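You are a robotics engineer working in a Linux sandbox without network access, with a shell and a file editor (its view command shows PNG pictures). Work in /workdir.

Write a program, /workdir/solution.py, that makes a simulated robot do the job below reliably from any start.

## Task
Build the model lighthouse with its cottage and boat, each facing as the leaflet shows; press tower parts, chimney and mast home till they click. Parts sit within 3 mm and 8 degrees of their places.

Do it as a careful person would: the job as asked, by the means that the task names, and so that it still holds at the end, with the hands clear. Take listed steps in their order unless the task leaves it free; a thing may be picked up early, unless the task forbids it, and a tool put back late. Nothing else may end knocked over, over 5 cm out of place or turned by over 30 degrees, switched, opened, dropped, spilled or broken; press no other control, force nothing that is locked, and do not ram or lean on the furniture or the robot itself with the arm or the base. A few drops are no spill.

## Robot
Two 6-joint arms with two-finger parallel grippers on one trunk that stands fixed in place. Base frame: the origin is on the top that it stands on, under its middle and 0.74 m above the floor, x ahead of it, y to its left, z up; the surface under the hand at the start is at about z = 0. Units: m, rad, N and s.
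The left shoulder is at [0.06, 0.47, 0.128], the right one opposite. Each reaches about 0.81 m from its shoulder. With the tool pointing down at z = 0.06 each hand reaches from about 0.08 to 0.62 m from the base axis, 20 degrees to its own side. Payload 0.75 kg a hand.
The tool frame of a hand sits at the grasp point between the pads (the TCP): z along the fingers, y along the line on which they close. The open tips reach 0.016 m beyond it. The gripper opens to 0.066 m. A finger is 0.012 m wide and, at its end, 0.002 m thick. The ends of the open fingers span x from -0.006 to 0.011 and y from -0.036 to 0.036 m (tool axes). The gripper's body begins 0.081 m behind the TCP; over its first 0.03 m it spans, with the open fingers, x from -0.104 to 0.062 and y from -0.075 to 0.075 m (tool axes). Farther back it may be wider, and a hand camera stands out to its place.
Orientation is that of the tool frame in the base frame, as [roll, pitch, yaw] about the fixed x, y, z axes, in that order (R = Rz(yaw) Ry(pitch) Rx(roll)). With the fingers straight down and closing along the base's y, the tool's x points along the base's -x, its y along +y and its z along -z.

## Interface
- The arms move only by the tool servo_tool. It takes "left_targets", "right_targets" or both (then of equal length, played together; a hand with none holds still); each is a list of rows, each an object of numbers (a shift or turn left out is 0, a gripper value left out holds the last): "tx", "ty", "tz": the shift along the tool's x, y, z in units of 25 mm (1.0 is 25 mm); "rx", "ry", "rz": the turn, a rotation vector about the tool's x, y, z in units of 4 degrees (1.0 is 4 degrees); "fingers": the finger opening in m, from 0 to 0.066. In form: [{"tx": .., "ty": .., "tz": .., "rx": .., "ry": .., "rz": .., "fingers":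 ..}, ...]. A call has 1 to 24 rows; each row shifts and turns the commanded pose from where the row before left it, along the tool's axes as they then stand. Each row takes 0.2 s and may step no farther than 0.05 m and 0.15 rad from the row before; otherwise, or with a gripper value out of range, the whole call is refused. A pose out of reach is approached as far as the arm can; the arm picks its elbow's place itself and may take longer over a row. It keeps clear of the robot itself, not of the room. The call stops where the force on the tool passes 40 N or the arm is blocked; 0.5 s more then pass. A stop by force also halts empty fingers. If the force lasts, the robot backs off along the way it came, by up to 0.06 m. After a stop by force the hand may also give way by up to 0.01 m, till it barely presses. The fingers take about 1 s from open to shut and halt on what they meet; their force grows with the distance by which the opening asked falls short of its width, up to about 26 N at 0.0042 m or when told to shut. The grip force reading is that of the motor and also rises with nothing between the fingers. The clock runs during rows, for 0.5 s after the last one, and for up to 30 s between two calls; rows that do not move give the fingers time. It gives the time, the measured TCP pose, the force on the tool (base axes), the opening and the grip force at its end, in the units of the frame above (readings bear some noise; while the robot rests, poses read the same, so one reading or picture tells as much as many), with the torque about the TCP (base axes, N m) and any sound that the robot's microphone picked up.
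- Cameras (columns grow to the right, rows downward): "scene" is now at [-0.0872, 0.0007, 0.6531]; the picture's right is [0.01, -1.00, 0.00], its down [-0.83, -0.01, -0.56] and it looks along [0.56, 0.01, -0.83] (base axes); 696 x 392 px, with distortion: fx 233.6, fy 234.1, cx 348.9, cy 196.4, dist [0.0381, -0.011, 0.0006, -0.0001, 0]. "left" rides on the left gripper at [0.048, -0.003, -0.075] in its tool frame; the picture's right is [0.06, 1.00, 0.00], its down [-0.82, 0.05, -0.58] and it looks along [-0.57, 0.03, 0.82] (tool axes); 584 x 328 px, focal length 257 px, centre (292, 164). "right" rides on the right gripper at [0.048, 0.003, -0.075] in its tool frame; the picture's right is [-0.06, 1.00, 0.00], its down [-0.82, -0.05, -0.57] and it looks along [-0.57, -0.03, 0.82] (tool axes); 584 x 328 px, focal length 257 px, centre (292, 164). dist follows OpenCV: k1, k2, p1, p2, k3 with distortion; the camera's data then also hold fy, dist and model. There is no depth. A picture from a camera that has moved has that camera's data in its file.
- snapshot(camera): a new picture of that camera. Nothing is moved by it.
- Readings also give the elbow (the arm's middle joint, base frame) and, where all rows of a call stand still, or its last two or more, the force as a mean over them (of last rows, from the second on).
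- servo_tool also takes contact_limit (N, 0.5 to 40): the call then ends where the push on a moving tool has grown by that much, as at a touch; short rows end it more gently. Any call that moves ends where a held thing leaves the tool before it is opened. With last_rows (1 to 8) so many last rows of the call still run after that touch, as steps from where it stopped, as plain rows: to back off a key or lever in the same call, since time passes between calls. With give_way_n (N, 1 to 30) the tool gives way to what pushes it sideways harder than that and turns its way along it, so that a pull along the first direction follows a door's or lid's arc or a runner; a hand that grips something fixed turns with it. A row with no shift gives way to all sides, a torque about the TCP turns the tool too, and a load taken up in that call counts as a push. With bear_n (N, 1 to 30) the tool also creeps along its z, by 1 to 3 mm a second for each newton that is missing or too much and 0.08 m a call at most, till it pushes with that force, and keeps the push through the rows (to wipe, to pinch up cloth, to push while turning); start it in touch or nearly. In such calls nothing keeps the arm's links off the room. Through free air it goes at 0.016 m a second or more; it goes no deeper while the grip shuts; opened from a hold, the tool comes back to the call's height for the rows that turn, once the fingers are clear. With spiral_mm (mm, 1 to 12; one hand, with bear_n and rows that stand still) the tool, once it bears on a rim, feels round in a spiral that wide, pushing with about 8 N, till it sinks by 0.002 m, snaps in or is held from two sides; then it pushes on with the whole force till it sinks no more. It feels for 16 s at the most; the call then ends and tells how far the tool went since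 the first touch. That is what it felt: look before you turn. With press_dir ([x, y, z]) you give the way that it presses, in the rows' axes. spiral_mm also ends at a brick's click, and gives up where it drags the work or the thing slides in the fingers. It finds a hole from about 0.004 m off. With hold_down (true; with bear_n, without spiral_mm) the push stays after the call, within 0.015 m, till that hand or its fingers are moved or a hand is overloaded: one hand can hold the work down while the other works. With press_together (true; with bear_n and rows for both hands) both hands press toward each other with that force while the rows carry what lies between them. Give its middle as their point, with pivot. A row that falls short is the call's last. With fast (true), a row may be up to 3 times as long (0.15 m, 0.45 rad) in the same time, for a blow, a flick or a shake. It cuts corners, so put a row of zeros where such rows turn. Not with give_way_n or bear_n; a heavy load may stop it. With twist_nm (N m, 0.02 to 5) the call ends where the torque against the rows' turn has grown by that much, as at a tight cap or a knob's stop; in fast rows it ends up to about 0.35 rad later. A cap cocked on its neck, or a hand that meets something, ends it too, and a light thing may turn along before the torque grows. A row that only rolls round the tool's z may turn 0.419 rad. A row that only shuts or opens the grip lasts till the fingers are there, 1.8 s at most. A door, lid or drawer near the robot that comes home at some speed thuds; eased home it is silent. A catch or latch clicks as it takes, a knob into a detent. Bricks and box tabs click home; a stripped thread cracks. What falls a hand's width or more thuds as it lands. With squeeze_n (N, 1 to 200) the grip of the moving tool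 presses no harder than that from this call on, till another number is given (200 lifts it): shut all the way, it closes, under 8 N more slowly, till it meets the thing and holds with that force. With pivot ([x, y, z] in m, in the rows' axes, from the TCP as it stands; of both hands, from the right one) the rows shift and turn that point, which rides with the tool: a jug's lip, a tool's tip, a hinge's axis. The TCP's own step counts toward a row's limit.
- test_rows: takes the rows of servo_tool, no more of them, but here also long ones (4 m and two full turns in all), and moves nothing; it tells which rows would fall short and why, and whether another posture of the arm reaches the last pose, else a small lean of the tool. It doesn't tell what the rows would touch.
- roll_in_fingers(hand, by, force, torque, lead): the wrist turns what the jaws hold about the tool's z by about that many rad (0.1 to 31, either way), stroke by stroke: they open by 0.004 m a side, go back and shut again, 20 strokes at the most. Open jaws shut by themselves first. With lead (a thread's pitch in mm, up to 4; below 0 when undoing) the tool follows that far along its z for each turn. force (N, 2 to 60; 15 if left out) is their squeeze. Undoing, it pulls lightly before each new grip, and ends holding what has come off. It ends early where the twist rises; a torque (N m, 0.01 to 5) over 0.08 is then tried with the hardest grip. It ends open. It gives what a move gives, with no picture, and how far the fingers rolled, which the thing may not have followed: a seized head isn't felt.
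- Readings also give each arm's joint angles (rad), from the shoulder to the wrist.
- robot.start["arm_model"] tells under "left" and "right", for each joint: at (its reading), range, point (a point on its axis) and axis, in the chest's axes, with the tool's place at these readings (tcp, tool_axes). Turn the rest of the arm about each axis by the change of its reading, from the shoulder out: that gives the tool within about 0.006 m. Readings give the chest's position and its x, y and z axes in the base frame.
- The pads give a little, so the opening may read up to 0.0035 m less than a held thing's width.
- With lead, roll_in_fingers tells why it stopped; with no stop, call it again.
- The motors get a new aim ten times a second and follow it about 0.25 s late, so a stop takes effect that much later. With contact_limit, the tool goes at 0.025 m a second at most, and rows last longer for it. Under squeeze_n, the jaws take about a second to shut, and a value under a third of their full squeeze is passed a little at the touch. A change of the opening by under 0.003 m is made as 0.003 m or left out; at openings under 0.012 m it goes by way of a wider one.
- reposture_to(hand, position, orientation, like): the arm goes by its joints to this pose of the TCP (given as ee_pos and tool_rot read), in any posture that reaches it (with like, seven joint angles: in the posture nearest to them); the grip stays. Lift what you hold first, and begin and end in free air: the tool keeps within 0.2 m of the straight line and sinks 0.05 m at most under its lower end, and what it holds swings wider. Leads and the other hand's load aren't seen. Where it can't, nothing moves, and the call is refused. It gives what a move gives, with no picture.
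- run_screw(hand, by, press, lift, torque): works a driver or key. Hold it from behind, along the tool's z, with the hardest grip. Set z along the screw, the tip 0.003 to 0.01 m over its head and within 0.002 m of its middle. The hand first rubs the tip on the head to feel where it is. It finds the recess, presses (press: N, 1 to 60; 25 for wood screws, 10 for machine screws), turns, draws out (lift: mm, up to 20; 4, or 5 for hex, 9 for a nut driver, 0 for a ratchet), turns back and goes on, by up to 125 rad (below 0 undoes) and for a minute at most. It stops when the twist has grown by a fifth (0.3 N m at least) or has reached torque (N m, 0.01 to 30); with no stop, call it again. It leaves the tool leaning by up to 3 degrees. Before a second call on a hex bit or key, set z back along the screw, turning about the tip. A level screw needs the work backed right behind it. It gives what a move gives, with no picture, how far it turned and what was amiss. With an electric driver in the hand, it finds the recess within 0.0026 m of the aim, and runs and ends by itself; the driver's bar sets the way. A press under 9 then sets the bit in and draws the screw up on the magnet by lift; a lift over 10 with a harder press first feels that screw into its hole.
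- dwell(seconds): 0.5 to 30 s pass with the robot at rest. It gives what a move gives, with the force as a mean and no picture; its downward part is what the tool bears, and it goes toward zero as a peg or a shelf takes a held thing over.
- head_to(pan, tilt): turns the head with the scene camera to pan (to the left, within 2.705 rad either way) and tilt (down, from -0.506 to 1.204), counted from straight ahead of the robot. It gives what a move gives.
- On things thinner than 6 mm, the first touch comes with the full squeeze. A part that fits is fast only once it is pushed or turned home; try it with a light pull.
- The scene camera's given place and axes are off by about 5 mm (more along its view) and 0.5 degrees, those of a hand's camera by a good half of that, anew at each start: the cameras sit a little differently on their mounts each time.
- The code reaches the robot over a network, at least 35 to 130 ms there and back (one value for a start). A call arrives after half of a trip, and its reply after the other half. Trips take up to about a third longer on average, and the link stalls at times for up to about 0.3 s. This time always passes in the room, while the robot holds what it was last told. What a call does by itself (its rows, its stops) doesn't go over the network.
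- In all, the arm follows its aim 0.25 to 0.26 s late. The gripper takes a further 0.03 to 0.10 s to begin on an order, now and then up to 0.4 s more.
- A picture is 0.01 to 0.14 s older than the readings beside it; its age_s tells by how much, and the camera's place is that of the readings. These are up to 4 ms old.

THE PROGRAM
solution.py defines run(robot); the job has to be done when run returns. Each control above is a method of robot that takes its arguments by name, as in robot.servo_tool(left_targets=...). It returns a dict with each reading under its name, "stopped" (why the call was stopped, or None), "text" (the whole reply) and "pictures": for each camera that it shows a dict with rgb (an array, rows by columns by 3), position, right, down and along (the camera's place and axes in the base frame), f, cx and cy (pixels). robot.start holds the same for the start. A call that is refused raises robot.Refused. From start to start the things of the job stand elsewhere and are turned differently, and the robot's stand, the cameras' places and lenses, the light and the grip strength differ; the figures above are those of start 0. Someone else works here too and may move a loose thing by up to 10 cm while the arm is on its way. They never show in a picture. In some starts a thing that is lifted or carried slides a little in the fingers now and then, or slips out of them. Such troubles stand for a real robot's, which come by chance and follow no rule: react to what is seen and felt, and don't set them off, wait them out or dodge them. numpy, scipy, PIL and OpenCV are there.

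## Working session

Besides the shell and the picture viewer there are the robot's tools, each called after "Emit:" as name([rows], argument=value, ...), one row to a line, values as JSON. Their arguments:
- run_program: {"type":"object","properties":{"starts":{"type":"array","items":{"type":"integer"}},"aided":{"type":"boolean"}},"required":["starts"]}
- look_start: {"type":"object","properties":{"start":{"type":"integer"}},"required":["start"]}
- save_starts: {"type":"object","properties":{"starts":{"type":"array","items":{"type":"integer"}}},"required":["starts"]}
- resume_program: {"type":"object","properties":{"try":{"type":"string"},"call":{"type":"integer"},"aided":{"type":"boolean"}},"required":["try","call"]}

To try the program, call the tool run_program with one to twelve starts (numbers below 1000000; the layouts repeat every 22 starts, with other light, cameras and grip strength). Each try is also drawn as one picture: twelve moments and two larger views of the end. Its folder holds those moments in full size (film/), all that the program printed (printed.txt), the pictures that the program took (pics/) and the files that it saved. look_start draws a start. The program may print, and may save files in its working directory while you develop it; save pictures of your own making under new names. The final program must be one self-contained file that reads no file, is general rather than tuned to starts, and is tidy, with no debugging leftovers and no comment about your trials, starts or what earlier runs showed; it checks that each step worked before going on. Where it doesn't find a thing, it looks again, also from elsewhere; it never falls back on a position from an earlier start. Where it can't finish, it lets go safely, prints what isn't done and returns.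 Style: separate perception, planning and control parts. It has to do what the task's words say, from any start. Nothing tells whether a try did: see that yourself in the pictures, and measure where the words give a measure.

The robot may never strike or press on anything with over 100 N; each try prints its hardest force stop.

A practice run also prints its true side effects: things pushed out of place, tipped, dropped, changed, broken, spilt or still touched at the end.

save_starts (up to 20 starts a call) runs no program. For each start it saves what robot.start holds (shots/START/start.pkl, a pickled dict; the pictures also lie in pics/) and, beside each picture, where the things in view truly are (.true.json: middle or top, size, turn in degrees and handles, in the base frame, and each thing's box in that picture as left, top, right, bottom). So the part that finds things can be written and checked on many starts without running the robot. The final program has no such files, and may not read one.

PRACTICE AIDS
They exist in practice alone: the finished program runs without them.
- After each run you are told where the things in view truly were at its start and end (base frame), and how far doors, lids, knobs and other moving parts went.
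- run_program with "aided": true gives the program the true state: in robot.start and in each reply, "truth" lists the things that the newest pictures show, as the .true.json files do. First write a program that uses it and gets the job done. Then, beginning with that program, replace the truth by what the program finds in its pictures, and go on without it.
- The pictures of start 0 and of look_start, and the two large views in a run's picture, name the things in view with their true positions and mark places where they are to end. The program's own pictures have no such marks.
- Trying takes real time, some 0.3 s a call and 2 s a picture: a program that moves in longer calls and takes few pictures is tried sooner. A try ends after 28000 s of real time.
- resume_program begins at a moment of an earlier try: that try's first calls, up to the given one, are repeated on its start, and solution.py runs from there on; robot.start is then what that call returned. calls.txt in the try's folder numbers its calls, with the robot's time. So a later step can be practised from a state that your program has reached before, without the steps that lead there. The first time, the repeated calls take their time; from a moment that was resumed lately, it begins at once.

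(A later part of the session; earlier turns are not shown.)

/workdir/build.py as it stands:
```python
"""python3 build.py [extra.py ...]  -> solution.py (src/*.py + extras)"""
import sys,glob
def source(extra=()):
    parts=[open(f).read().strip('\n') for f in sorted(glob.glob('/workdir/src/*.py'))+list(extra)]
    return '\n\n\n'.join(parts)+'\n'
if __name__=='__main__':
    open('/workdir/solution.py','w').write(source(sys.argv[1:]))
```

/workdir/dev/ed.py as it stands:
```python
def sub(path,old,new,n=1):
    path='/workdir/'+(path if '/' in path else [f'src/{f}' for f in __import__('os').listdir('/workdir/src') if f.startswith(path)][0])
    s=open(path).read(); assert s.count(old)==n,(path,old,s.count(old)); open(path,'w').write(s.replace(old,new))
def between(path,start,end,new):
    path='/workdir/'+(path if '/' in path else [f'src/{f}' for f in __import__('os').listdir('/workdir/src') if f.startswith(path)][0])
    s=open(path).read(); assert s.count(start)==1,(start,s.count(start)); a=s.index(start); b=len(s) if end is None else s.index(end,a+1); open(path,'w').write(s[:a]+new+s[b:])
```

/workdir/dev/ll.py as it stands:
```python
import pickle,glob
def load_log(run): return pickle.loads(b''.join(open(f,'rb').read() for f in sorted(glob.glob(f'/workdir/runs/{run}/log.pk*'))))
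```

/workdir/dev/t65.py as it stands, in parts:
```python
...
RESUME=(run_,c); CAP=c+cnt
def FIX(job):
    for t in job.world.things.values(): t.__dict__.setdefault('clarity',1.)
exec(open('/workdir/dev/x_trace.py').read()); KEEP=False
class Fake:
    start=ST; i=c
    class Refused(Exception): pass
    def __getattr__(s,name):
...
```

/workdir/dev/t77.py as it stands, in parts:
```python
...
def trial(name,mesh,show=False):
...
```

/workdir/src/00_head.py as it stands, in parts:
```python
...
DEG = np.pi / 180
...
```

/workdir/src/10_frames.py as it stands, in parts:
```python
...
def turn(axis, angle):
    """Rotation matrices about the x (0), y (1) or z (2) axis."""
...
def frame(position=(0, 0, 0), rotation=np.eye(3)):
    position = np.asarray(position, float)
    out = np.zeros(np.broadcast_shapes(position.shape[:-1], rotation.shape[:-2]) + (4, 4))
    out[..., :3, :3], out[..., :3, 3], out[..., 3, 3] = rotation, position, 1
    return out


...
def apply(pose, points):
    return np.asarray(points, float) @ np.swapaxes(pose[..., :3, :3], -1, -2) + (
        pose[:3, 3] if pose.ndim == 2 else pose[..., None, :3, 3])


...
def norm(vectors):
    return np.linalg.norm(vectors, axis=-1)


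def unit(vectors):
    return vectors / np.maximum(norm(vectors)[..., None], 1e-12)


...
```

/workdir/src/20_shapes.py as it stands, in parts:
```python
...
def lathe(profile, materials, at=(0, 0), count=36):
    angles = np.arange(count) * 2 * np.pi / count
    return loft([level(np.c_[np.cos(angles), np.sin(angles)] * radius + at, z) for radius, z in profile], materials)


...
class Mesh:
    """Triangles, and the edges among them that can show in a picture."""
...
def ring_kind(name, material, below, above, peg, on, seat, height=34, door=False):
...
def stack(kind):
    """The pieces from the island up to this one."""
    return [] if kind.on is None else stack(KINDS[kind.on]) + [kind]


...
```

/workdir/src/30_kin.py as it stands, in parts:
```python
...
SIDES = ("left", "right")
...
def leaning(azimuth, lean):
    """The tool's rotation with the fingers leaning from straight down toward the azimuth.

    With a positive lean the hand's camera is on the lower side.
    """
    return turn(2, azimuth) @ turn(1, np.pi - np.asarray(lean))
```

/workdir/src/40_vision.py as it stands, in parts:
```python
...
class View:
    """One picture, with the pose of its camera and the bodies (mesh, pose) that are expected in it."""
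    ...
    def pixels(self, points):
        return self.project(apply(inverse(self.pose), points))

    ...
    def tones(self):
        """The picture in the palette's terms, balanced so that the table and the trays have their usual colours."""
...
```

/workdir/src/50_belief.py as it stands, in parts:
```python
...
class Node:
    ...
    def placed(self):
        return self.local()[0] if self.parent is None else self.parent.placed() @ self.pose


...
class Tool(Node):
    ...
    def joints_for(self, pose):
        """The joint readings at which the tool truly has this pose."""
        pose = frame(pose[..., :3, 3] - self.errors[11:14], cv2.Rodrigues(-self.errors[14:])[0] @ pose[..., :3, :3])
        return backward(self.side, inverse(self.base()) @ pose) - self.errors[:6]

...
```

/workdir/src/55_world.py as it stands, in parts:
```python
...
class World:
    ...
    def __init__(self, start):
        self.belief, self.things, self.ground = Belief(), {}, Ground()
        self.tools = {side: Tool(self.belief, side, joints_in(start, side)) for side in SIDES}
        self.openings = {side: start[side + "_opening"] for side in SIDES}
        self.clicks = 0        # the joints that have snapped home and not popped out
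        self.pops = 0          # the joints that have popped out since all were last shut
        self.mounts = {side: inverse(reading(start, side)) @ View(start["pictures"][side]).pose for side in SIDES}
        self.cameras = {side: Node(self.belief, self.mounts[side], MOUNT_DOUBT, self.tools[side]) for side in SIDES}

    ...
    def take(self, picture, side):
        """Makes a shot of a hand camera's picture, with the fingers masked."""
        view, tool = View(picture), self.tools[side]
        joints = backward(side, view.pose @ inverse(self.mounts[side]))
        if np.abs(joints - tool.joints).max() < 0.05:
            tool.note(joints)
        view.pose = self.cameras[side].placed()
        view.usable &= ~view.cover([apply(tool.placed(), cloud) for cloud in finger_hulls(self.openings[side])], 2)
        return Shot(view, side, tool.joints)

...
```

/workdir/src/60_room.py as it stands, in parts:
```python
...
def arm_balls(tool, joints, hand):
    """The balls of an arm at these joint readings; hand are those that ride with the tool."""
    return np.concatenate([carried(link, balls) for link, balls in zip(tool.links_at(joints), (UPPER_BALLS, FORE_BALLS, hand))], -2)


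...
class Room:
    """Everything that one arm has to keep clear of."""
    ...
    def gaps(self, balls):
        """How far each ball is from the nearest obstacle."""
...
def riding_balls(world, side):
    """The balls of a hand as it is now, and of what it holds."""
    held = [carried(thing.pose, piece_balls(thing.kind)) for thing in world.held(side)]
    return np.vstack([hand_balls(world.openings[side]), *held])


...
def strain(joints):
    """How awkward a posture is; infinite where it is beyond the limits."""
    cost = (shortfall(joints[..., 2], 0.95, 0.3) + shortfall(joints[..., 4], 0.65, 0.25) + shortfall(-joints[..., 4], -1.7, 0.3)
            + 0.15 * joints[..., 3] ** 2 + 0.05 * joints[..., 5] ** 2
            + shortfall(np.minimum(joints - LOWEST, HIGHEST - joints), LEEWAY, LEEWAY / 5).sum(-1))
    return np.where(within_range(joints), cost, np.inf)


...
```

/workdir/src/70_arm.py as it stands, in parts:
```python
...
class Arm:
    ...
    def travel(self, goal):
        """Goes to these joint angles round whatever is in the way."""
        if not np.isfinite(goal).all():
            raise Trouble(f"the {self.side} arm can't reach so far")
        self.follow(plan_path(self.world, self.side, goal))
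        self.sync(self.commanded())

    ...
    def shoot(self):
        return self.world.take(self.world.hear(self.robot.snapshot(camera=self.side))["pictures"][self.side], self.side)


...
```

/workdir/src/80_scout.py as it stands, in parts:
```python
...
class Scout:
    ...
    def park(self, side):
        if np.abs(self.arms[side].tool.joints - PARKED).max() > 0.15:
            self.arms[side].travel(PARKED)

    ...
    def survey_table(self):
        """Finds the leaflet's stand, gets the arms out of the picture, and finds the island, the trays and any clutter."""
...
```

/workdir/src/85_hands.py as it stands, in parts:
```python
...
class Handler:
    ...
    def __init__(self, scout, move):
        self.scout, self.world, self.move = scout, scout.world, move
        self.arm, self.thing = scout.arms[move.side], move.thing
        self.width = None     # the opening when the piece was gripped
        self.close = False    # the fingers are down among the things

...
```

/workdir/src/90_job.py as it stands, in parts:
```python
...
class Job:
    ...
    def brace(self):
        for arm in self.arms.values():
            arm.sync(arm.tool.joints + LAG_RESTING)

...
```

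```bash
cd /workdir/dev; export OMP_NUM_THREADS=1 OPENBLAS_NUM_THREADS=1; cat > /tmp/t.py <<'E'
import sys; sys.path.insert(0,'/workdir/dev')
from t77 import *
for n,mat,a,b,p in(("wide red ring", "red", 26.2, 24, 12.1),("wide white ring", "white", 24.1, 21.8, 10.3),("narrow red ring", "red", 21.1, 18.9, 9.2),("narrow white ring", "white", 19.1, 17.2, 7.4)):
    for d,e in((0,0),(.2,0),(.2,.2)): trial(n,ring_kind(n,mat,a+d,b+d,p+e,'foot',(0,0,0)).mesh)
for r in(15.6,15.8,16): trial('glass',Mesh([lathe([(12, 0), (r, 0), (r, 38), (12, 38), (12, 0)], "glass", count=40)],clear=True))
E
python3 /tmp/t.py & ls ../runs/039_start51/ck00*
X='
_cm=colour_match
def colour_match(v,b):
    r=_cm(v,b)
    if b[0][0] is KINDS["island"].mesh:
        px,pa,_=interior(v,b); t=v.lookup(v.tones(),px); log("look col %.2f"%r,*[(MATERIALS[m],int((pa==m).sum()),np.median(t[pa==m],0).round(2).astype(str).tolist()) for m in np.unique(pa) if (pa==m).sum()>3])
    return r' python3 t65.py 039_start51 41 70 | tail -9; wait; sed -n '/def tones/,/def slopes/p' ../src/40_vision.py
```

```text
../runs/039_start51/ck0038.pkl
../runs/039_start51/ck0055.pkl
FileNotFoundError: [Errno 2] No such file or directory: '/workdir/runs/039_start51/ck0041.pkl'

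wide red ring      q 0.836 depth -0.14 sd 0.72 n 24 
wide red ring      q 0.830 depth 0.28 sd 0.72 n 24 
wide red ring      q 0.807 depth 0.33 sd 0.75 n 24 
wide white ring    q 0.732 depth -0.82 sd 1.14 n 24 
wide white ring    q 0.704 depth -0.45 sd 1.15 n 24 
wide white ring    q 0.731 depth -0.44 sd 1.15 n 24 
narrow red ring    q 0.817 depth -0.54 sd 0.79 n 24 
narrow red ring    q 0.831 depth 0.00 sd 0.83 n 24 
narrow red ring    q 0.789 depth 0.04 sd 0.84 n 24 
narrow white ring  q 0.776 depth -0.73 sd 0.75 n 26 
narrow white ring  q 0.757 depth -0.30 sd 0.76 n 26 
narrow white ring  q 0.753 depth -0.20 sd 0.76 n 26 
glass              q 0.522 depth -1.10 sd 0.49 n 22 
glass              q 0.509 depth -0.61 sd 0.42 n 22 
glass              q 0.483 depth -0.24 sd 0.54 n 22 
    def tones(self):
        """The picture in the palette's terms, balanced so that the table and the trays have their usual colours."""
        if "tones" not in self.maps:
            logs = np.log(self.image + 8)
            tones = np.stack([logs[..., 0] - logs[..., 1], logs[..., 2] - logs[..., 1], logs.mean(-1)], -1)
            pixels = np.mgrid[:self.size[0]:4, :self.size[1]:4].reshape(2, -1).T
            pixels = pixels[in_workspace(self.ground(pixels)) & self.lookup(self.usable, pixels)]
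            offsets = np.vstack([self.lookup(tones, pixels) - PALETTE[name][:3] for name in ("table", "tray")])
            cast = np.zeros(3)
            for width in (2, 1.5, 1, 1):
                weights = np.exp(-0.5 * (((offsets - cast) / (0.05, 0.05, 0.3) / width) ** 2).sum(1))
                cast = weights @ offsets / (weights.sum() + 5)
            self.maps["tones"] = (tones - cast).astype("f4")
        return self.maps["tones"]

    def likeness(self):
        """For each material and pixel, how much more the pixel looks like it than like the bare ground (0 to 1)."""
        if "likeness" not in self.maps:
            odds = np.array([likelihood(self.tones(), material) for material in range(len(MATERIALS))], "f4")
            ground = odds[:3].sum(0) - odds * (np.arange(len(odds)) < 3)[:, None, None]
            self.maps["likeness"] = (odds / (odds + ground + 1e-6)).astype("f2")
        return self.maps["likeness"]

    def cover(self, clouds, margin=0):
        """The pixels inside the convex hulls of clouds of points."""
        covered = np.zeros(self.usable.shape, "u1")
        for cloud in clouds:
            seen = apply(inverse(self.pose), cloud)
            if seen[:, 2].max() > 0.02:
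                pixels = self.project(np.c_[seen[:, :2], np.maximum(seen[:, 2], 0.005)])
                cv2.fillConvexPoly(covered, cv2.convexHull(np.rint(pixels).astype("i4")), 1)
        return cv2.dilate(covered, np.ones((2 * margin + 1,) * 2, "u1")) > 0

    def cast(self, bodies, pixels):
        """Depth, index of the body and material that each pixel shows."""
        rays, to_camera = self.rays(pixels), inverse(self.pose)
        depth, which, paint = np.full(len(rays), 9.0), np.full(len(rays), -1), np.zeros(len(rays), int)
        for index, (mesh, pose) in enumerate(bodies):
            corners, chosen = apply(to_camera @ pose, mesh.corners), np.arange(len(rays))
            if corners[:, 2].min() > 0.005:
                box = self.project(corners)
                chosen = np.flatnonzero(((pixels >= box.min(0)) & (pixels <= box.max(0))).all(1))
            if not len(chosen) or corners[:, 2].max() < 0.005:
                continue
            facing = np.flatnonzero((mesh.normals @ (to_camera @ pose)[:3, :3].T * corners[mesh.faces[:, 0]]).sum(1) < 0)
            if not len(facing):
                continue
            triangles = corners[mesh.faces[facing].T]
            walls = np.cross(triangles, np.roll(triangles, -1, 0))
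            sides = rays[chosen] @ np.swapaxes(walls, 1, 2)
            volume = (walls[0] * triangles[2]).sum(1)
            hits = np.where(sides.max(0) <= 0, volume / np.minimum(sides.sum(0), -1e-20), 9.0)
            first, nearest = hits.argmin(1), hits.min(1)
            nearer = nearest < depth[chosen]
            hit = chosen[nearer]
            depth[hit], which[hit], paint[hit] = nearest[nearer], index, mesh.paint[facing[first[nearer]]]
        return depth, which, paint

    def outline(self, bodies, most=160):
        """Points on the visible edges of the first body, or None."""
        mesh, pose = bodies[0]
        relative = inverse(self.pose) @ pose
        corners = apply(relative, mesh.corners)
        squareness = -(mesh.normals @ relative[:3, :3].T * unit(corners[mesh.faces[:, 0]])).sum(1)
        facing = (squareness > GLANCING * (mesh.paint == PANE))[mesh.sides]
        shown = np.flatnonzero(((facing[:, 0] != facing[:, 1]) | (mesh.crease & (facing[:, 0] | mesh.clear)))
                               & (corners[mesh.edges][..., 2].max(1) > 0.02))
        if not len(shown):
            return None
        start, end = corners[mesh.edges[shown].T]
        lengths = norm(np.cross(unit(start), unit(end))) * self.focal
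        total = np.r_[0, np.cumsum(lengths)]
        gap = np.clip(total[-1] / most / 1.5, 1.5, 9)
        marks = np.arange(gap / 2, total[-1], gap)
        edge = np.searchsorted(total, marks) - 1
        points = start[edge] + (end - start)[edge] * ((marks - total[edge]) / lengths[edge])[:, None]
        inside = (points[:, 2] > 0.02) & self.lookup(self.usable, self.project(points))
        points, edge = points[inside], edge[inside]
        pixels = self.project(points)
        normals = unit(self.project(points + unit(end - start)[edge] * 1e-4) - pixels)[:, ::-1] * (-1, 1)
        depth, which, paint = (found.reshape(3, -1) for found in self.cast(
            bodies, np.vstack([pixels, pixels - 1.2 * normals, pixels + 1.2 * normals])))
        sharp = (np.abs(depth[1] - depth[2]) > 0.006) | facing[shown[edge]].all(1)
        distinct = (paint[1] != paint[2]) | (sharp & (not mesh.soft))
        keep = (depth[0] > points[:, 2] - 0.0008) & (which[1:] == 0).any(0) & distinct
        if mesh.clear:
            keep = self.cast(bodies[1:], pixels)[0] > points[:, 2] - 0.0008
        keep[keep] = ~repeats(pixels[keep], normals[keep], gap)
        if keep.sum() < 8:
            return None
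        off = np.abs(depth[1:] - points[:, 2])
        flip = (which[1] != 0) | ((which[2] == 0) & (off[1] < off[0]))
        return Outline(apply(inverse(relative), points[keep]), np.where(flip[:, None], -normals, normals)[keep],
                       mesh.turned[shown[edge]][keep], gap * keep.sum() / total[-1] * (1 + 2 * mesh.soft), gap)

    def find_edges(self, pixels, outline, reach):
        """For each pixel, how far along its normal the edge lies in the picture, and how clear it is."""
        steps = np.arange(-reach - 1, reach + 1.01, 0.5)
        line = pixels[:, None] + outline.normals[:, None] * steps[:, None]
        along = outline.normals[:, None, ::-1] * (1, -1)
        colours = (self.colours(line) + self.colours(line + along) + self.colours(line - along)) / 3
        strength = contrast(colours[:, 2:] - colours[:, :-2], colours[:, 1:-1])
        peak = ((strength[:, 1:-1] >= strength[:, :-2]) & (strength[:, 1:-1] > strength[:, 2:])
                & self.lookup(self.usable, line[:, 2:-2]))
        steps = steps[2:-2]
        merit = peak * np.tanh(strength[:, 1:-1] / 0.25) * np.exp(-0.5 * (steps / (0.7 * reach)) ** 2)
        best, rows = merit.argmax(1), np.arange(len(pixels))
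        before, top, after = (strength[rows, best + k] for k in range(3))
        offsets = steps[best] + 0.25 * (before - after) / np.minimum(before - 2 * top + after, -1e-6)
        weights = (merit.max(1) > 0) * np.clip((top - 0.03) / 0.1, 0, 1)
        return np.where(weights > 0, offsets, 0), weights

    def sensitivity(self, pose, outline, direction=None):
        """How far an outline's pixels move along their normals, or a given direction, when the body's pose is nudged."""
        normals = outline.normals if direction is None else np.tile(direction, (len(outline.points), 1))
        arms, axis = outline.points @ pose[:3, :3].T, pose[:3, 2]
        seen = apply(inverse(self.pose), arms + pose[:3, 3])
        push = np.c_[normals, -(normals * seen[:, :2]).sum(1) / seen[:, 2]] * self.focal / seen[:, 2:]
        push = push @ self.pose[:3, :3].T
        twist = np.cross(arms, push)
        return np.c_[push, twist - np.outer(twist @ axis * outline.turned, axis)]

    def bias(self, mesh, pose, outline):
        """The covariance of the error that all edges of one fit share, as they are blurred and drawn roughly."""
        middle = apply(pose, outline.points).mean(0)
        sight = middle - self.pose[:3, 3]
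        distance, size = norm(sight), norm(outline.points - outline.points.mean(0)).mean()
        slip = 0.2 * distance / self.focal + (1 if mesh.soft else 0.1) * MM
        covariance = spread(slip, slip / size)
        covariance[:3, :3] += np.outer(sight, sight) * (slip / size) ** 2
        back = lever(pose[:3, 3] - middle)
        return back @ covariance @ back.T


def likelihood(tones, material):
    """How likely tones are for a material (an index, or one for each tone); the tails are heavy."""
    entry = np.array(list(PALETTE.values()), "f4")[material]
    distance = (((tones - entry[..., :3]) / entry[..., 3:]) ** 2).sum(-1)
    return (1 + distance / 8) ** -5.5 / entry[..., 3:].prod(-1)


def in_workspace(points):
    return (np.abs(points[..., :2] - WORKSPACE[0]) < WORKSPACE[1]).all(-1)


def ground_grid(step):
    (x, y), (depth, width) = WORKSPACE
    return np.mgrid[x - depth:x + depth:step, y - width:y + width:step, 0:1].reshape(3, -1).T


def repeats(pixels, normals, gap):
    """Which points of an outline lie on a stretch of edge that an earlier point stands for."""
    offsets = pixels[:, None] - pixels
    across = np.abs((offsets * normals).sum(-1))
    along = np.abs((offsets * normals[:, ::-1] * (1, -1)).sum(-1))
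    return np.tril((across < 1.5) & (along < 0.55 * gap) & (np.abs(normals @ normals.T) > 0.9), -1).any(1)


def contrast(change, colour):
    """The size of a change of colour relative to the brightness; a change of hue counts more than one of shade."""
    shade = (change * unit(colour + 12)).sum(-1) ** 2
    return np.sqrt(0.5 * shade + 4 * np.maximum((change ** 2).sum(-1) - shade, 0)) / (colour.mean(-1) + 30)


@dataclass
class Outline:
    points: np.ndarray      # in the body's frame
    normals: np.ndarray     # in the picture, outward
    turned: np.ndarray      # whether a point's edge stays where it is when the body turns about its axis
    share: float            # how much of the body's edges is in sight
    gap: float              # pixels from point to point


@dataclass
class Fit:
    pose: np.ndarray
    information: np.ndarray
    quality: float
    outline: Outline


def interior(view, bodies, count=300):
    """A grid of the usable pixels that show the first body, with their materials and the area that each stands for."""
    box = view.pixels(apply(bodies[0][1], bodies[0][0].hull))
    low, high = np.clip(box.min(0), 0, view.size), np.clip(box.max(0), 0, view.size)
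    step = max(np.sqrt(np.prod(high - low) / count), 1)
    pixels = np.mgrid[low[0]:high[0]:step, low[1]:high[1]:step].reshape(2, -1).T
    pixels = pixels[view.lookup(view.usable, pixels)]
    _, which, paint = view.cast(bodies, pixels)
    return pixels[which == 0], paint[which == 0], step ** 2


def colour_match(view, bodies):
    pixels, paint, _ = interior(view, bodies)
    index = np.clip(np.rint(pixels), 0, view.size - 1).astype(int)
    return view.likeness()[paint, index[:, 1], index[:, 0]].astype(float).sum() / (len(paint) + 1)


def refine(view, bodies, expected, prior, reaches=(5, 3.5, 2.5, 2)):
    """Fits the first body to the edges near it; prior is the covariance of its pose about the expected one."""
    (mesh, pose), others = bodies[0], list(bodies[1:])
    stiffness = np.linalg.inv(prior)
    outline = None
    for stage, reach in enumerate(reaches):
        if stage % 2 == 0:
            outline = view.outline([(mesh, pose)] + others)
            if outline is None:
                return None
        pixels = view.pixels(apply(pose, outline.points))
        offsets, clear = view.find_edges(pixels, outline, reach)
        goals = (pixels * outline.normals).sum(1) + offsets
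        for _ in range(3):
            misses = goals - (view.pixels(apply(pose, outline.points)) * outline.normals).sum(1)
            matrix = view.sensitivity(pose, outline)
            weights = clear / (1 + (misses / (0.3 * reach)) ** 2) * min(outline.gap / 3, 1.5)
            information = matrix.T @ (matrix * weights[:, None])
            pose = nudge(pose, np.linalg.solve(information + stiffness,
                                               matrix.T @ (weights * misses) + stiffness @ difference(expected, pose)))
    quality = np.mean(clear * np.exp(-0.5 * (misses / 0.9) ** 2)) / (SHOWING_THROUGH if mesh.clear else 1)
    return Fit(pose, information, float(quality), outline)


def slide(view, pose, outline, prior, span):
    """Slides the outline over the picture; gives the best score and the pose that goes with it."""
    pick = np.linspace(0, len(outline.points) - 1, min(len(outline.points), 70)).astype(int)
    points, normals = outline.points[pick], outline.normals[pick]
    pixels = view.pixels(apply(pose, points))
    matrices = [view.sensitivity(pose, outline, axis)[pick] for axis in np.eye(2)]
    mean = np.array([matrix.mean(0) for matrix in matrices])
    blur = mean @ prior @ mean.T + np.eye(2)
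    marks = np.arange(-span, span + 1, 2 if span > 12 else 1)
    shifts = np.stack(np.meshgrid(marks, marks), -1).reshape(-1, 2)
    distance = (shifts @ np.linalg.inv(blur) * shifts).sum(1)
    shifts, distance = shifts[distance < 16], distance[distance < 16]
    index = np.clip(np.rint(pixels).astype(int) + shifts[:, None], 0, view.size - 1)
    direction = np.rint(np.arctan2(normals[:, 1], normals[:, 0]) * 8 / np.pi).astype(int) % 8
    scores = view.slopes()[index[..., 1], index[..., 0], direction].mean(1) - 0.004 * distance
    best, matrix = scores.argmax(), np.vstack(matrices)
    step = np.linalg.solve(matrix.T @ matrix + np.linalg.inv(prior), matrix.T @ np.repeat(shifts[best], len(points)))
    return scores[best], nudge(pose, step)


def register(view, bodies, prior, outline):
    """Fits the first body, searching as widely as the prior asks."""
    mesh, expected = bodies[0]
    matrix = view.sensitivity(expected, outline)
    doubt = np.sqrt(np.percentile((matrix @ prior * matrix).sum(1), 90))
    if doubt < 1.8:
        return refine(view, bodies, expected, prior)
    moves = np.array([view.sensitivity(expected, outline, axis) for axis in np.eye(2)])
    root = np.linalg.cholesky(prior)
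    _, sizes, modes = np.linalg.svd((moves - moves.mean(1, keepdims=True)).reshape(-1, 6) @ root, full_matrices=False)
    counts = np.minimum(np.rint(sizes[:2] / np.sqrt(len(matrix)) / 1.5), 4).astype(int)
    trials = []
    for a in np.linspace(-2, 2, 2 * counts[0] + 1) * (counts[0] > 0):
        for b in np.linspace(-2, 2, 2 * counts[1] + 1) * (counts[1] > 0):
            if a * a + b * b < 6:
                pose = nudge(expected, root @ (a * modes[0] + b * modes[1]))
                trials.append(slide(view, pose, outline, prior, int(min(3.5 * doubt + 2, 70))))
    trials.sort(key=lambda trial: -trial[0])
    fits = [refine(view, [(mesh, pose)] + list(bodies[1:]), expected, prior) for _, pose in trials[:3] + [(0, expected)]]
    return max(filter(None, fits), key=lambda fit: fit.quality - 0.01 * surprise(difference(fit.pose, expected), prior), default=None)
```

```bash
cd /workdir/dev; export OMP_NUM_THREADS=1 OPENBLAS_NUM_THREADS=1
X='
_cm=colour_match
def colour_match(v,b):
    r=_cm(v,b)
    if b[0][0] is KINDS["island"].mesh:
        px,pa,_=interior(v,b); t=v.lookup(v.tones(),px); log("look col %.2f"%r,*["%s %d %s"%(MATERIALS[m],(pa==m).sum(),np.median(t[pa==m],0).round(2)) for m in np.unique(pa) if (pa==m).sum()>0])
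    return r' python3 t65.py 039_start51 55 56 | tail -11; grep -n "GOOD_FIT =\|GOOD_FIT," ../src/*.py | head -2;  grep -h "look.* foot .*islan" ../runs/039_*/log.txt | grep -o "islan [0-9.]*" | cut -c7-9 | sort | uniq -c | tr '\n' ' '
```

```text
look col 0.33 wood 1 [ 0.11 -0.16  3.91] sea 34 [-0.69  0.31  4.23] rock 38 [-0.   -0.01  4.15] stone 5 [-0.04  0.03  4.7 ]
look col 0.35 wood 1 [ 0.11 -0.16  3.91] sea 35 [-0.7   0.31  4.21] rock 37 [-0.   -0.01  4.17] stone 5 [-0.04  0.03  4.7 ]
  look 98 r foot 0.68 islan 0.60  err[-0.2 -2.3 0.7] yaw -0 tilt 1/0
look col 0.22 sea 32 [-0.76  0.33  4.17] rock 44 [-0.   -0.    3.99] stone 5 [-0.03  0.02  4.74]
look col 0.22 sea 32 [-0.76  0.33  4.18] rock 44 [-0.    0.    3.99] stone 5 [-0.04  0.03  4.76]
  look 103 r foot 0.72 islan 0.38  err[-0.5 -2.2 1.0] yaw 0 tilt 0/0
look col 0.22 sea 36 [-0.78  0.33  4.15] rock 48 [ 0.   -0.01  3.94] stone 3 [-0.03  0.01  4.73]
look col 0.23 sea 36 [-0.8   0.33  4.15] rock 47 [ 0.01 -0.01  3.93] stone 3 [-0.03  0.01  4.74]
  look 107 r foot 0.75 islan 0.35  err[-0.4 -2.6 0.0] yaw -0 tilt 0/0
SystemError: dev cap

../src/40_vision.py:6:GOOD_FIT, POOR_FIT = 0.4, 0.25    # so much of a body's edges is found where it should be
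      4 0.1       6 0.2       3 0.3       4 0.4       1 0.5       1 0.6       2 0.7      21 0.8 
```

```bash
cd /workdir/dev; export OMP_NUM_THREADS=1 OPENBLAS_NUM_THREADS=1; sed -n 1,40p ../src/40_vision.py; cat > t80.py <<'E'
exec(open('/workdir/dev/lib.py').read())
from ll import load_log
for run in sys.argv[1:]:
    st,L=load_log(run); C={s:[] for s in SIDES}
    for n,k,r in L:
        if r and n=='snapshot' and k['camera'] in C:
            v=View(r['pictures'][k['camera']]); l=np.log(v.image[0,0]+8); C[k['camera']].append(np.array([l[0]-l[1],l[2]-l[1],l.mean()])-v.tones()[0,0])
    for s in SIDES:
        c=np.array(C[s]); m=np.median(c[:4],0); d=c-m; print(run[-2:],s[0],len(c),m.round(2),'med',np.median(d,0).round(2),'off>.06: %d'%(norm(d[:,:2])>.06).sum(),'>.12: %d'%(norm(d[:,:2])>.12).sum(),'bright',np.percentile(d[:,2],[2,20,80,98]).round(2))
E
(python3 t80.py 039_start{51,48,52} >/tmp/a & python3 t80.py 039_start{59,61,64}; wait; cat /tmp/a)
```

```text
# ======================================================================================
# Perception: pictures
# ======================================================================================

WORKSPACE = np.array([(0.43, 0), (0.37, 0.62)])    # the middle and the half sizes of the ground that the arms work on
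GOOD_FIT, POOR_FIT = 0.4, 0.25    # so much of a body's edges is found where it should be
GLANCING = 0.45    # the edges of doors and windows mislead when they are seen less squarely than this
SHOWING_THROUGH = 0.6    # so much of the edges of a clear body is plain to see


class View:
    """One picture, with the pose of its camera and the bodies (mesh, pose) that are expected in it."""

    def __init__(self, picture):
        rgb = np.asarray(picture["rgb"])
        self.focal, self.centre = picture["f"], np.array([picture["cx"], picture["cy"]]) - 0.5
        if "dist" in picture:
            lens = np.array([[self.focal, 0, self.centre[0]], [0, picture["fy"], self.centre[1]], [0, 0, 1]])
            ideal = lens.copy()
            ideal[1, 1] = self.focal
            rgb = cv2.undistort(rgb, lens, np.array(picture["dist"], float), None, ideal)
        self.image = cv2.GaussianBlur(rgb.astype("f4"), (0, 0), 0.6)
        self.size = np.array(rgb.shape[1::-1])
        axes = np.c_[picture["right"], picture["down"], picture["along"]]
        self.pose = frame(picture["position"], Rotation.from_matrix(axes).as_matrix())
        self.usable = np.pad(np.ones(self.size[::-1] - 6, bool), 3)
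        self.maps = {}

    def project(self, seen):
        """Pixels of points in the camera's frame."""
        return seen[..., :2] / np.maximum(seen[..., 2:], 1e-4) * self.focal + self.centre

    def pixels(self, points):
        return self.project(apply(inverse(self.pose), points))

    def rays(self, pixels):
        return np.concatenate([(pixels - self.centre) / self.focal, np.ones_like(pixels[..., :1])], -1)

    def lookup(self, table, pixels):
        index = np.clip(np.rint(pixels), 0, self.size - 1).astype(int)
59 l 4 [-0.03  0.03  0.21] med [-0.  0.  0.] off>.06: 0 >.12: 0 bright [-0.07 -0.04  0.02  0.02]
59 r 91 [-0.05  0.02  0.21] med [ 0.01 -0.01  0.07] off>.06: 3 >.12: 0 bright [-0.23 -0.03  0.16  0.23]
61 l 116 [-0.09  0.04  0.19] med [0.   0.   0.01] off>.06: 16 >.12: 10 bright [-0.23 -0.06  0.08  0.18]
61 r 172 [-0.01  0.02  0.23] med [-0.    0.    0.07] off>.06: 15 >.12: 0 bright [-0.29 -0.06  0.15  0.25]
64 l 93 [-0.04  0.02  0.24] med [-0.    0.   -0.02] off>.06: 11 >.12: 6 bright [-0.4  -0.13  0.03  0.19]
64 r 153 [-0.05  0.04  0.19] med [-0.   -0.    0.09] off>.06: 28 >.12: 13 bright [-0.35 -0.01  0.17  0.36]
51 l 84 [-0.03  0.04  0.23] med [-0.01  0.    0.02] off>.06: 1 >.12: 0 bright [-0.33 -0.07  0.1   0.17]
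51 r 134 [-0.06  0.07  0.25] med [-0.   -0.01  0.13] off>.06: 31 >.12: 27 bright [-0.19 -0.05  0.25  0.38]
48 l 120 [ 0.01 -0.05  0.23] med [-0.  0.  0.] off>.06: 7 >.12: 3 bright [-0.18 -0.04  0.05  0.16]
48 r 154 [ 0.03 -0.04  0.19] med [-0.01  0.    0.08] off>.06: 31 >.12: 13 bright [-0.35 -0.06  0.14  0.22]
52 l 99 [-0.05  0.08  0.32] med [-0.   -0.   -0.05] off>.06: 18 >.12: 10 bright [-0.53 -0.12  0.02  0.29]
52 r 169 [-0.05  0.07  0.3 ] med [ 0.01 -0.03  0.01] off>.06: 48 >.12: 10 bright [-0.47 -0.3   0.21  0.29]
```

```bash
cd /workdir; cat > /tmp/e.py <<'E'
from ed import *
sub('40','''    def __init__(self, picture):
        rgb =''','''    def __init__(self, picture, casts=None):
        self.casts = [] if casts is None else casts    # the colour casts found in this camera's pictures so far
        rgb =''')
sub('40','''            self.maps["tones"] = (tones - cast).astype("f4")''','''            self.casts.append(cast)
            usual = np.median(self.casts, 0)
            self.maps["tones"] = (tones - np.clip(cast, usual - CAST_PLAY, usual + CAST_PLAY)).astype("f4")''')
sub('40','''plain to see
''','''plain to see
CAST_PLAY = np.array([0.03, 0.03, 0.25])    # by so much a camera's colour cast and brightness differ from picture to picture
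''')
sub('55','View(picture), self.tools[side]','View(picture, self.casts[side]), self.tools[side]')
sub('55','''        self.clicks = 0  ''','''        self.casts = {side: [] for side in SIDES}
        self.clicks = 0  ''')
sub('dev/t65.py','''def FIX(job):
''','''def FIX(job):
    if not hasattr(job.world,'casts'):
        C=job.world.casts={s:[] for s in SIDES}
        for n,k,r in LL[:c]:
            if n=='snapshot' and k['camera'] in C and len(C[k['camera']])<25: View(r['pictures'][k['camera']],C[k['camera']]).tones()
''')
E
PYTHONPATH=dev python3 /tmp/e.py; cd dev; export OMP_NUM_THREADS=1 OPENBLAS_NUM_THREADS=1; python3 t65.py 039_start51 55 100 | tail -11;  python3 t65.py 039_start52 454 100 | cut -c1-120; grep -A60 "== 454" ../runs/039_start52/log.txt | grep look | cut -c1-120
```

```text
  look 77 r islan 0.77 st 0.86 nrr 0.82 dome 0.82 foot 0.65  err[0.6 -2.7 0.4] yaw -0 tilt 0/0
  look 81 r islan 0.73 st 0.91 glass 1.04 nrr 0.85 dome 0.75 foot 0.69  err[0.5 -2.9 0.4] yaw 0 tilt 0/0
  look 86 r islan 0.73 st 0.86 glass 0.88 nrr 0.87 dome 0.61 foot 0.69  err[0.5 -3.1 0.4] yaw 0 tilt 0/0
  look 95 r foot 0.63  err[-0.4 -3.7 0.9] yaw -1 tilt 0/0
== 95 fit foot right exact w56 lean 20 at [ 0.481 -0.066  0.054] q [ 0.71  0.7   1.14  0.22  1.03 -0.82]
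  look 98 r foot 0.68 islan 0.80  err[-0.2 -2.3 0.7] yaw -0 tilt 1/0
  look 103 r foot 0.72 islan 0.80  err[-0.8 -1.5 0.9] yaw 0 tilt 0/0
  look 107 r foot 0.75 islan 0.73  err[-0.6 -1.7 -0.1] yaw -0 tilt 0/0
  look 116 r foot 0.70  err[-0.9 -1.1 0.3] yaw -0 tilt 7/8
SystemError: diverged at 122

== 454 pick gallery right exact w54 lean 50 at [ 0.424 -0.422  0.026] q [-0.15  0.64  1.57  0.54  1.66 -2.59]
  look 459 r islan 0.74 st 0.92 glass 0.41 galle 0.59  err[1.2 -2.2 -0.0] tilt 0/0
  look 462 r st 0.93 glass 0.37 galle 0.59  err[1.2 -2.1 0.0] tilt 0/0
  look 466 r st 0.81 glass 0.33 galle 0.57  err[1.1 -2.1 -0.0] tilt 0/0
  look 471 r glass 0.47 galle 0.53  err[1.2 -2.1 -0.0] tilt 0/0
  look 479 r galle 0.60  err[1.9 -1.9 1.1] tilt 0/1
== 479 fit gallery right exact w54 lean 50 at [ 0.569 -0.047  0.226] q [ 0.7   0.56  1.   -0.03  0.72  0.01]
  look 483 r galle 0.66 nwr 0.50  err[-0.7 -0.3 1.1] tilt 0/1
  look 488 r galle 0.68 nwr 0.64  err[-1.5 -0.5 0.6] tilt 0/1
  look 492 r galle 0.67 nwr 0.65  err[-1.7 -1.0 1.2] tilt 1/0
  look 500 r galle 0.59  err[-0.7 -0.9 0.5] tilt 5/7
== 506 inspect gallery
  look 509 r nwr 0.47 nrr 0.92 wwr 0.54
  look 514 l nwr 0.74 galle 0.61 nrr 0.91 wwr 0.76  err[-0.3 1.1 0.6] tilt 0/1
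  examined True [-0.4 0.3 1.6 | 0.5 -0.8 -0.0]
== 514 press again gallery
== 514 pick gallery right top w13 lean 50 at [ 0.567 -0.048  0.246] q [ 0.7   0.55  0.96 -0.02  0.77  0.01]
  look 520 r   err[-0.3 1.1 0.6] tilt 0/1
  look 523 r galle 0.58  err[-0.4 1.0 0.5] tilt 0/1
  look 527 r galle 0.65  err[-0.3 1.0 0.5] tilt 0/1
  look 532 r galle 0.64  err[-0.4 1.0 0.5] tilt 0/1
== 546 inspect gallery
  examined True [-0.0 -0.0 0.0 | 0.0 -0.0 -0.0]
== 546 pick beacon right exact w15 lean 50 at [ 0.619 -0.335  0.034] q [ 0.5   0.91  1.02 -0.92  1.35  1.83]
  look 551 r st 0.98 beaco 0.85  err[1.1 -0.6 0.1] tilt 0/0
  look 554 r st 0.96 beaco 0.83  err[1.0 -0.6 0.1] tilt 0/0
SystemError: dev cap

  look 459 r islan 0.74 st 0.92 glass 0.41 galle 0.59  err[1.2 -2.2 -0.0] tilt 0/0
  look 462 r st 0.93 glass 0.37 galle 0.59  err[1.2 -2.1 0.0] tilt 0/0
  look 466 r st 0.81 glass 0.33 galle 0.57  err[1.1 -2.1 -0.0] tilt 0/0
  look 471 r glass 0.47 galle 0.53  err[1.2 -2.1 -0.0] tilt 0/0
  look 479 r galle 0.60  err[1.9 -1.9 1.1] tilt 0/1
  look 483 r galle 0.66 nwr 0.50  err[-0.7 -0.3 1.1] tilt 0/1
  look 488 r galle 0.68 nwr 0.64  err[-1.5 -0.5 0.6] tilt 0/1
  look 492 r galle 0.67 nwr 0.65  err[-1.7 -1.0 1.2] tilt 1/0
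  look 500 r galle 0.65  err[-0.3 -1.0 0.1] tilt 5/8
  look 509 r nwr 0.47 nrr 0.92 wwr 0.54 
  look 514 l nwr 0.74 galle 0.60 nrr 0.91 wwr 0.77  err[-0.3 1.0 0.5] tilt 0/0
  look 520 r   err[-0.4 1.0 0.5] tilt 0/0
```

```bash
cd /workdir/dev; export OMP_NUM_THREADS=1 OPENBLAS_NUM_THREADS=1; ls ../pics | head -60 | tr '\n' ' '; ls ../shots | tr '\n' ' '; cat rect.py | head -20
```

```text
a.png b.png 0 1 10 11 110 111 112 113 114 115 116 117 118 119 12 120 121 122 123 124 125 126 127 128 129 13 14 15 16 17 18 19 2 20 21 22 23 3 4 44 45 5 6 7 8 9 import sys; sys.path.insert(0,'/workdir/dev')
from ex import *
import cv2
L=[l for l in pickle.load(open('runs/006_start0/log.pkl','rb')) if l['kind']=='snap']
def rect(k,z,c=(.52,-.01),s=2500,W=800,H=560):
    P=L[k]['r']['pictures'][L[k]['cam']]
    u,v=np.meshgrid(np.arange(W),np.arange(H)); ix=(u-W/2)/s; iy=-(v-H/2)/s
    X=np.stack([c[0]-iy,c[1]+ix,np.full(u.shape,z)],-1)-P['position']
    d=X@P['along']; return cv2.remap(P['rgb'][...,::-1],(X@P['right']/d*P['f']+P['cx']-.5).astype('f4'),(X@P['down']/d*P['f']+P['cy']-.5).astype('f4'),cv2.INTER_CUBIC)
ims=[rect(k,.03) for k in (27,28,29,30)]
for im in ims:
    for x in range(-120,121,20):
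        for y in range(-80,81,20): cv2.circle(im,(400+int(x*2.5),280-int(y*2.5)),1,(0,255,255) if x or y else (0,0,255),-1)
cv2.imwrite('pics/a.png',np.vstack([np.hstack(ims[:2]),np.hstack(ims[2:])]))
```

View /workdir/runs/039_start61/film.png

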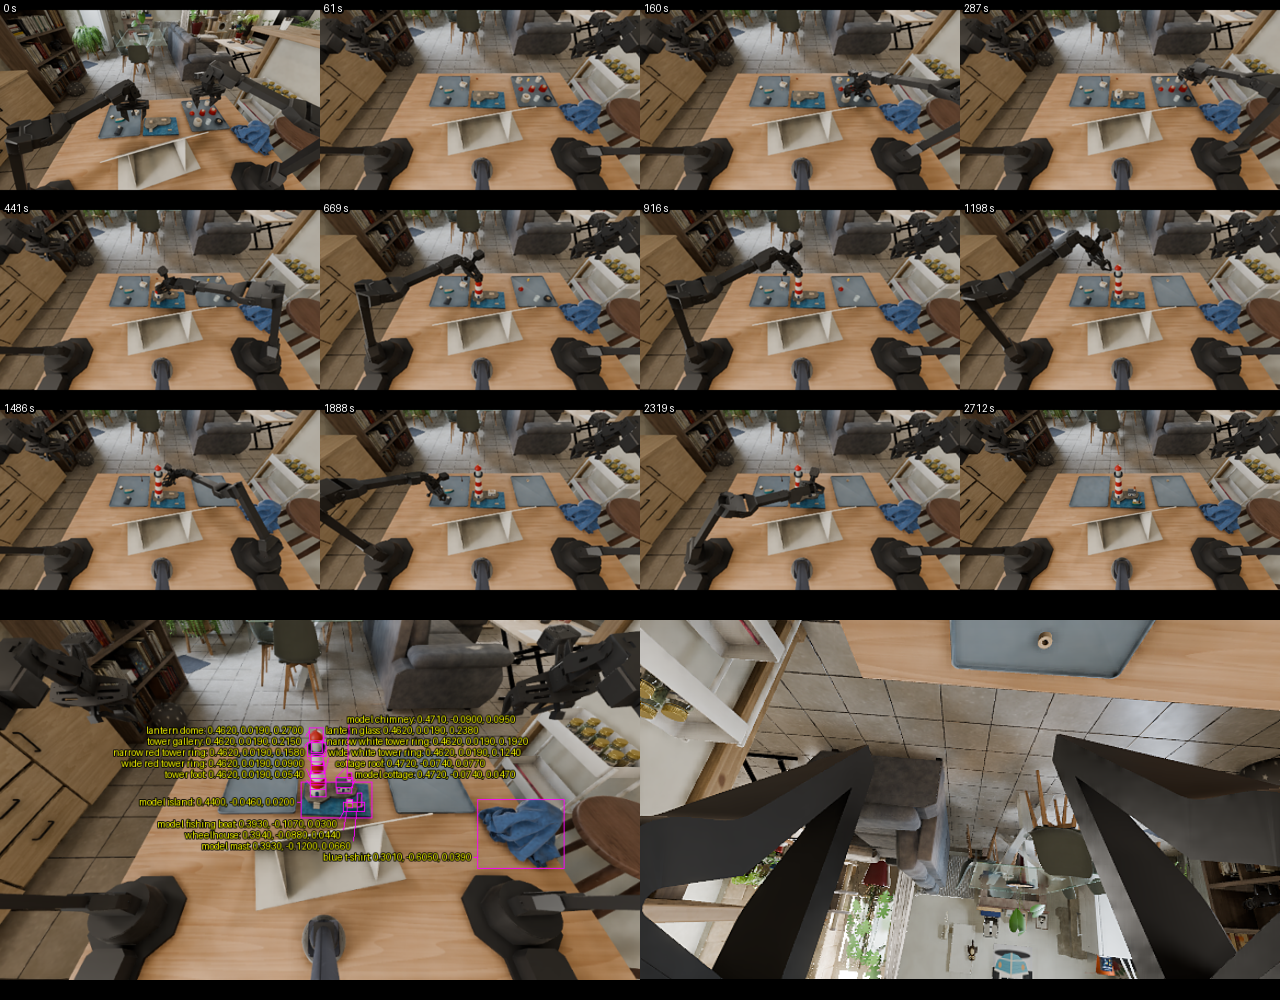

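```bash
cd /workdir; cat > dev/x10.py <<'E'
def run(robot):
    job=Job(robot); job.brace(); s=job.scout; w=job.world; s.survey_table()
    B=w.things['leaflet'].placed()@frame((0,-0.095,0),turn(0,-30*DEG)); t=apply(B,np.array([0,-.002,.15])); n=B[:3,1]
    az,le=np.meshgrid(np.arange(0,360,10)*DEG,np.arange(-60,80,5)*DEG); R=leaning(az.ravel(),le.ravel()); best=(9e9,)
    for side in SIDES:
        S=R@unit(np.array([-.7,0,.71]))
        for d in(.24,.28):
            q=w.tools[side].joints_for(frame(t-S*d-R@w.mounts[side][:3,3],R)); c=.05*strain(q)-8*S@n; ok=np.flatnonzero(np.isfinite(c))
            c=np.where(Room(w).gaps(arm_balls(w.tools[side],q[ok],riding_balls(w,side))).min(1)>.035,c[ok],9e9)
            if c.min()<best[0]: best=(c.min(),side,q[ok[c.argmin()]])
    arm=job.arms[best[1]]; arm.travel(best[2]); v=arm.shoot().view
    Z,X=np.mgrid[.31:0:-.0007,-.22:.22:.0007]; p=v.pixels(apply(B,np.stack([X,0*X-.002,Z],-1))).astype('f4')
    cv2.imwrite('leaf.png',cv2.remap(v.image[...,::-1],p[...,0],p[...,1],cv2.INTER_CUBIC)); s.park(arm.side)
E
python3 build.py dev/x10.py
```

```text
(no output)
```

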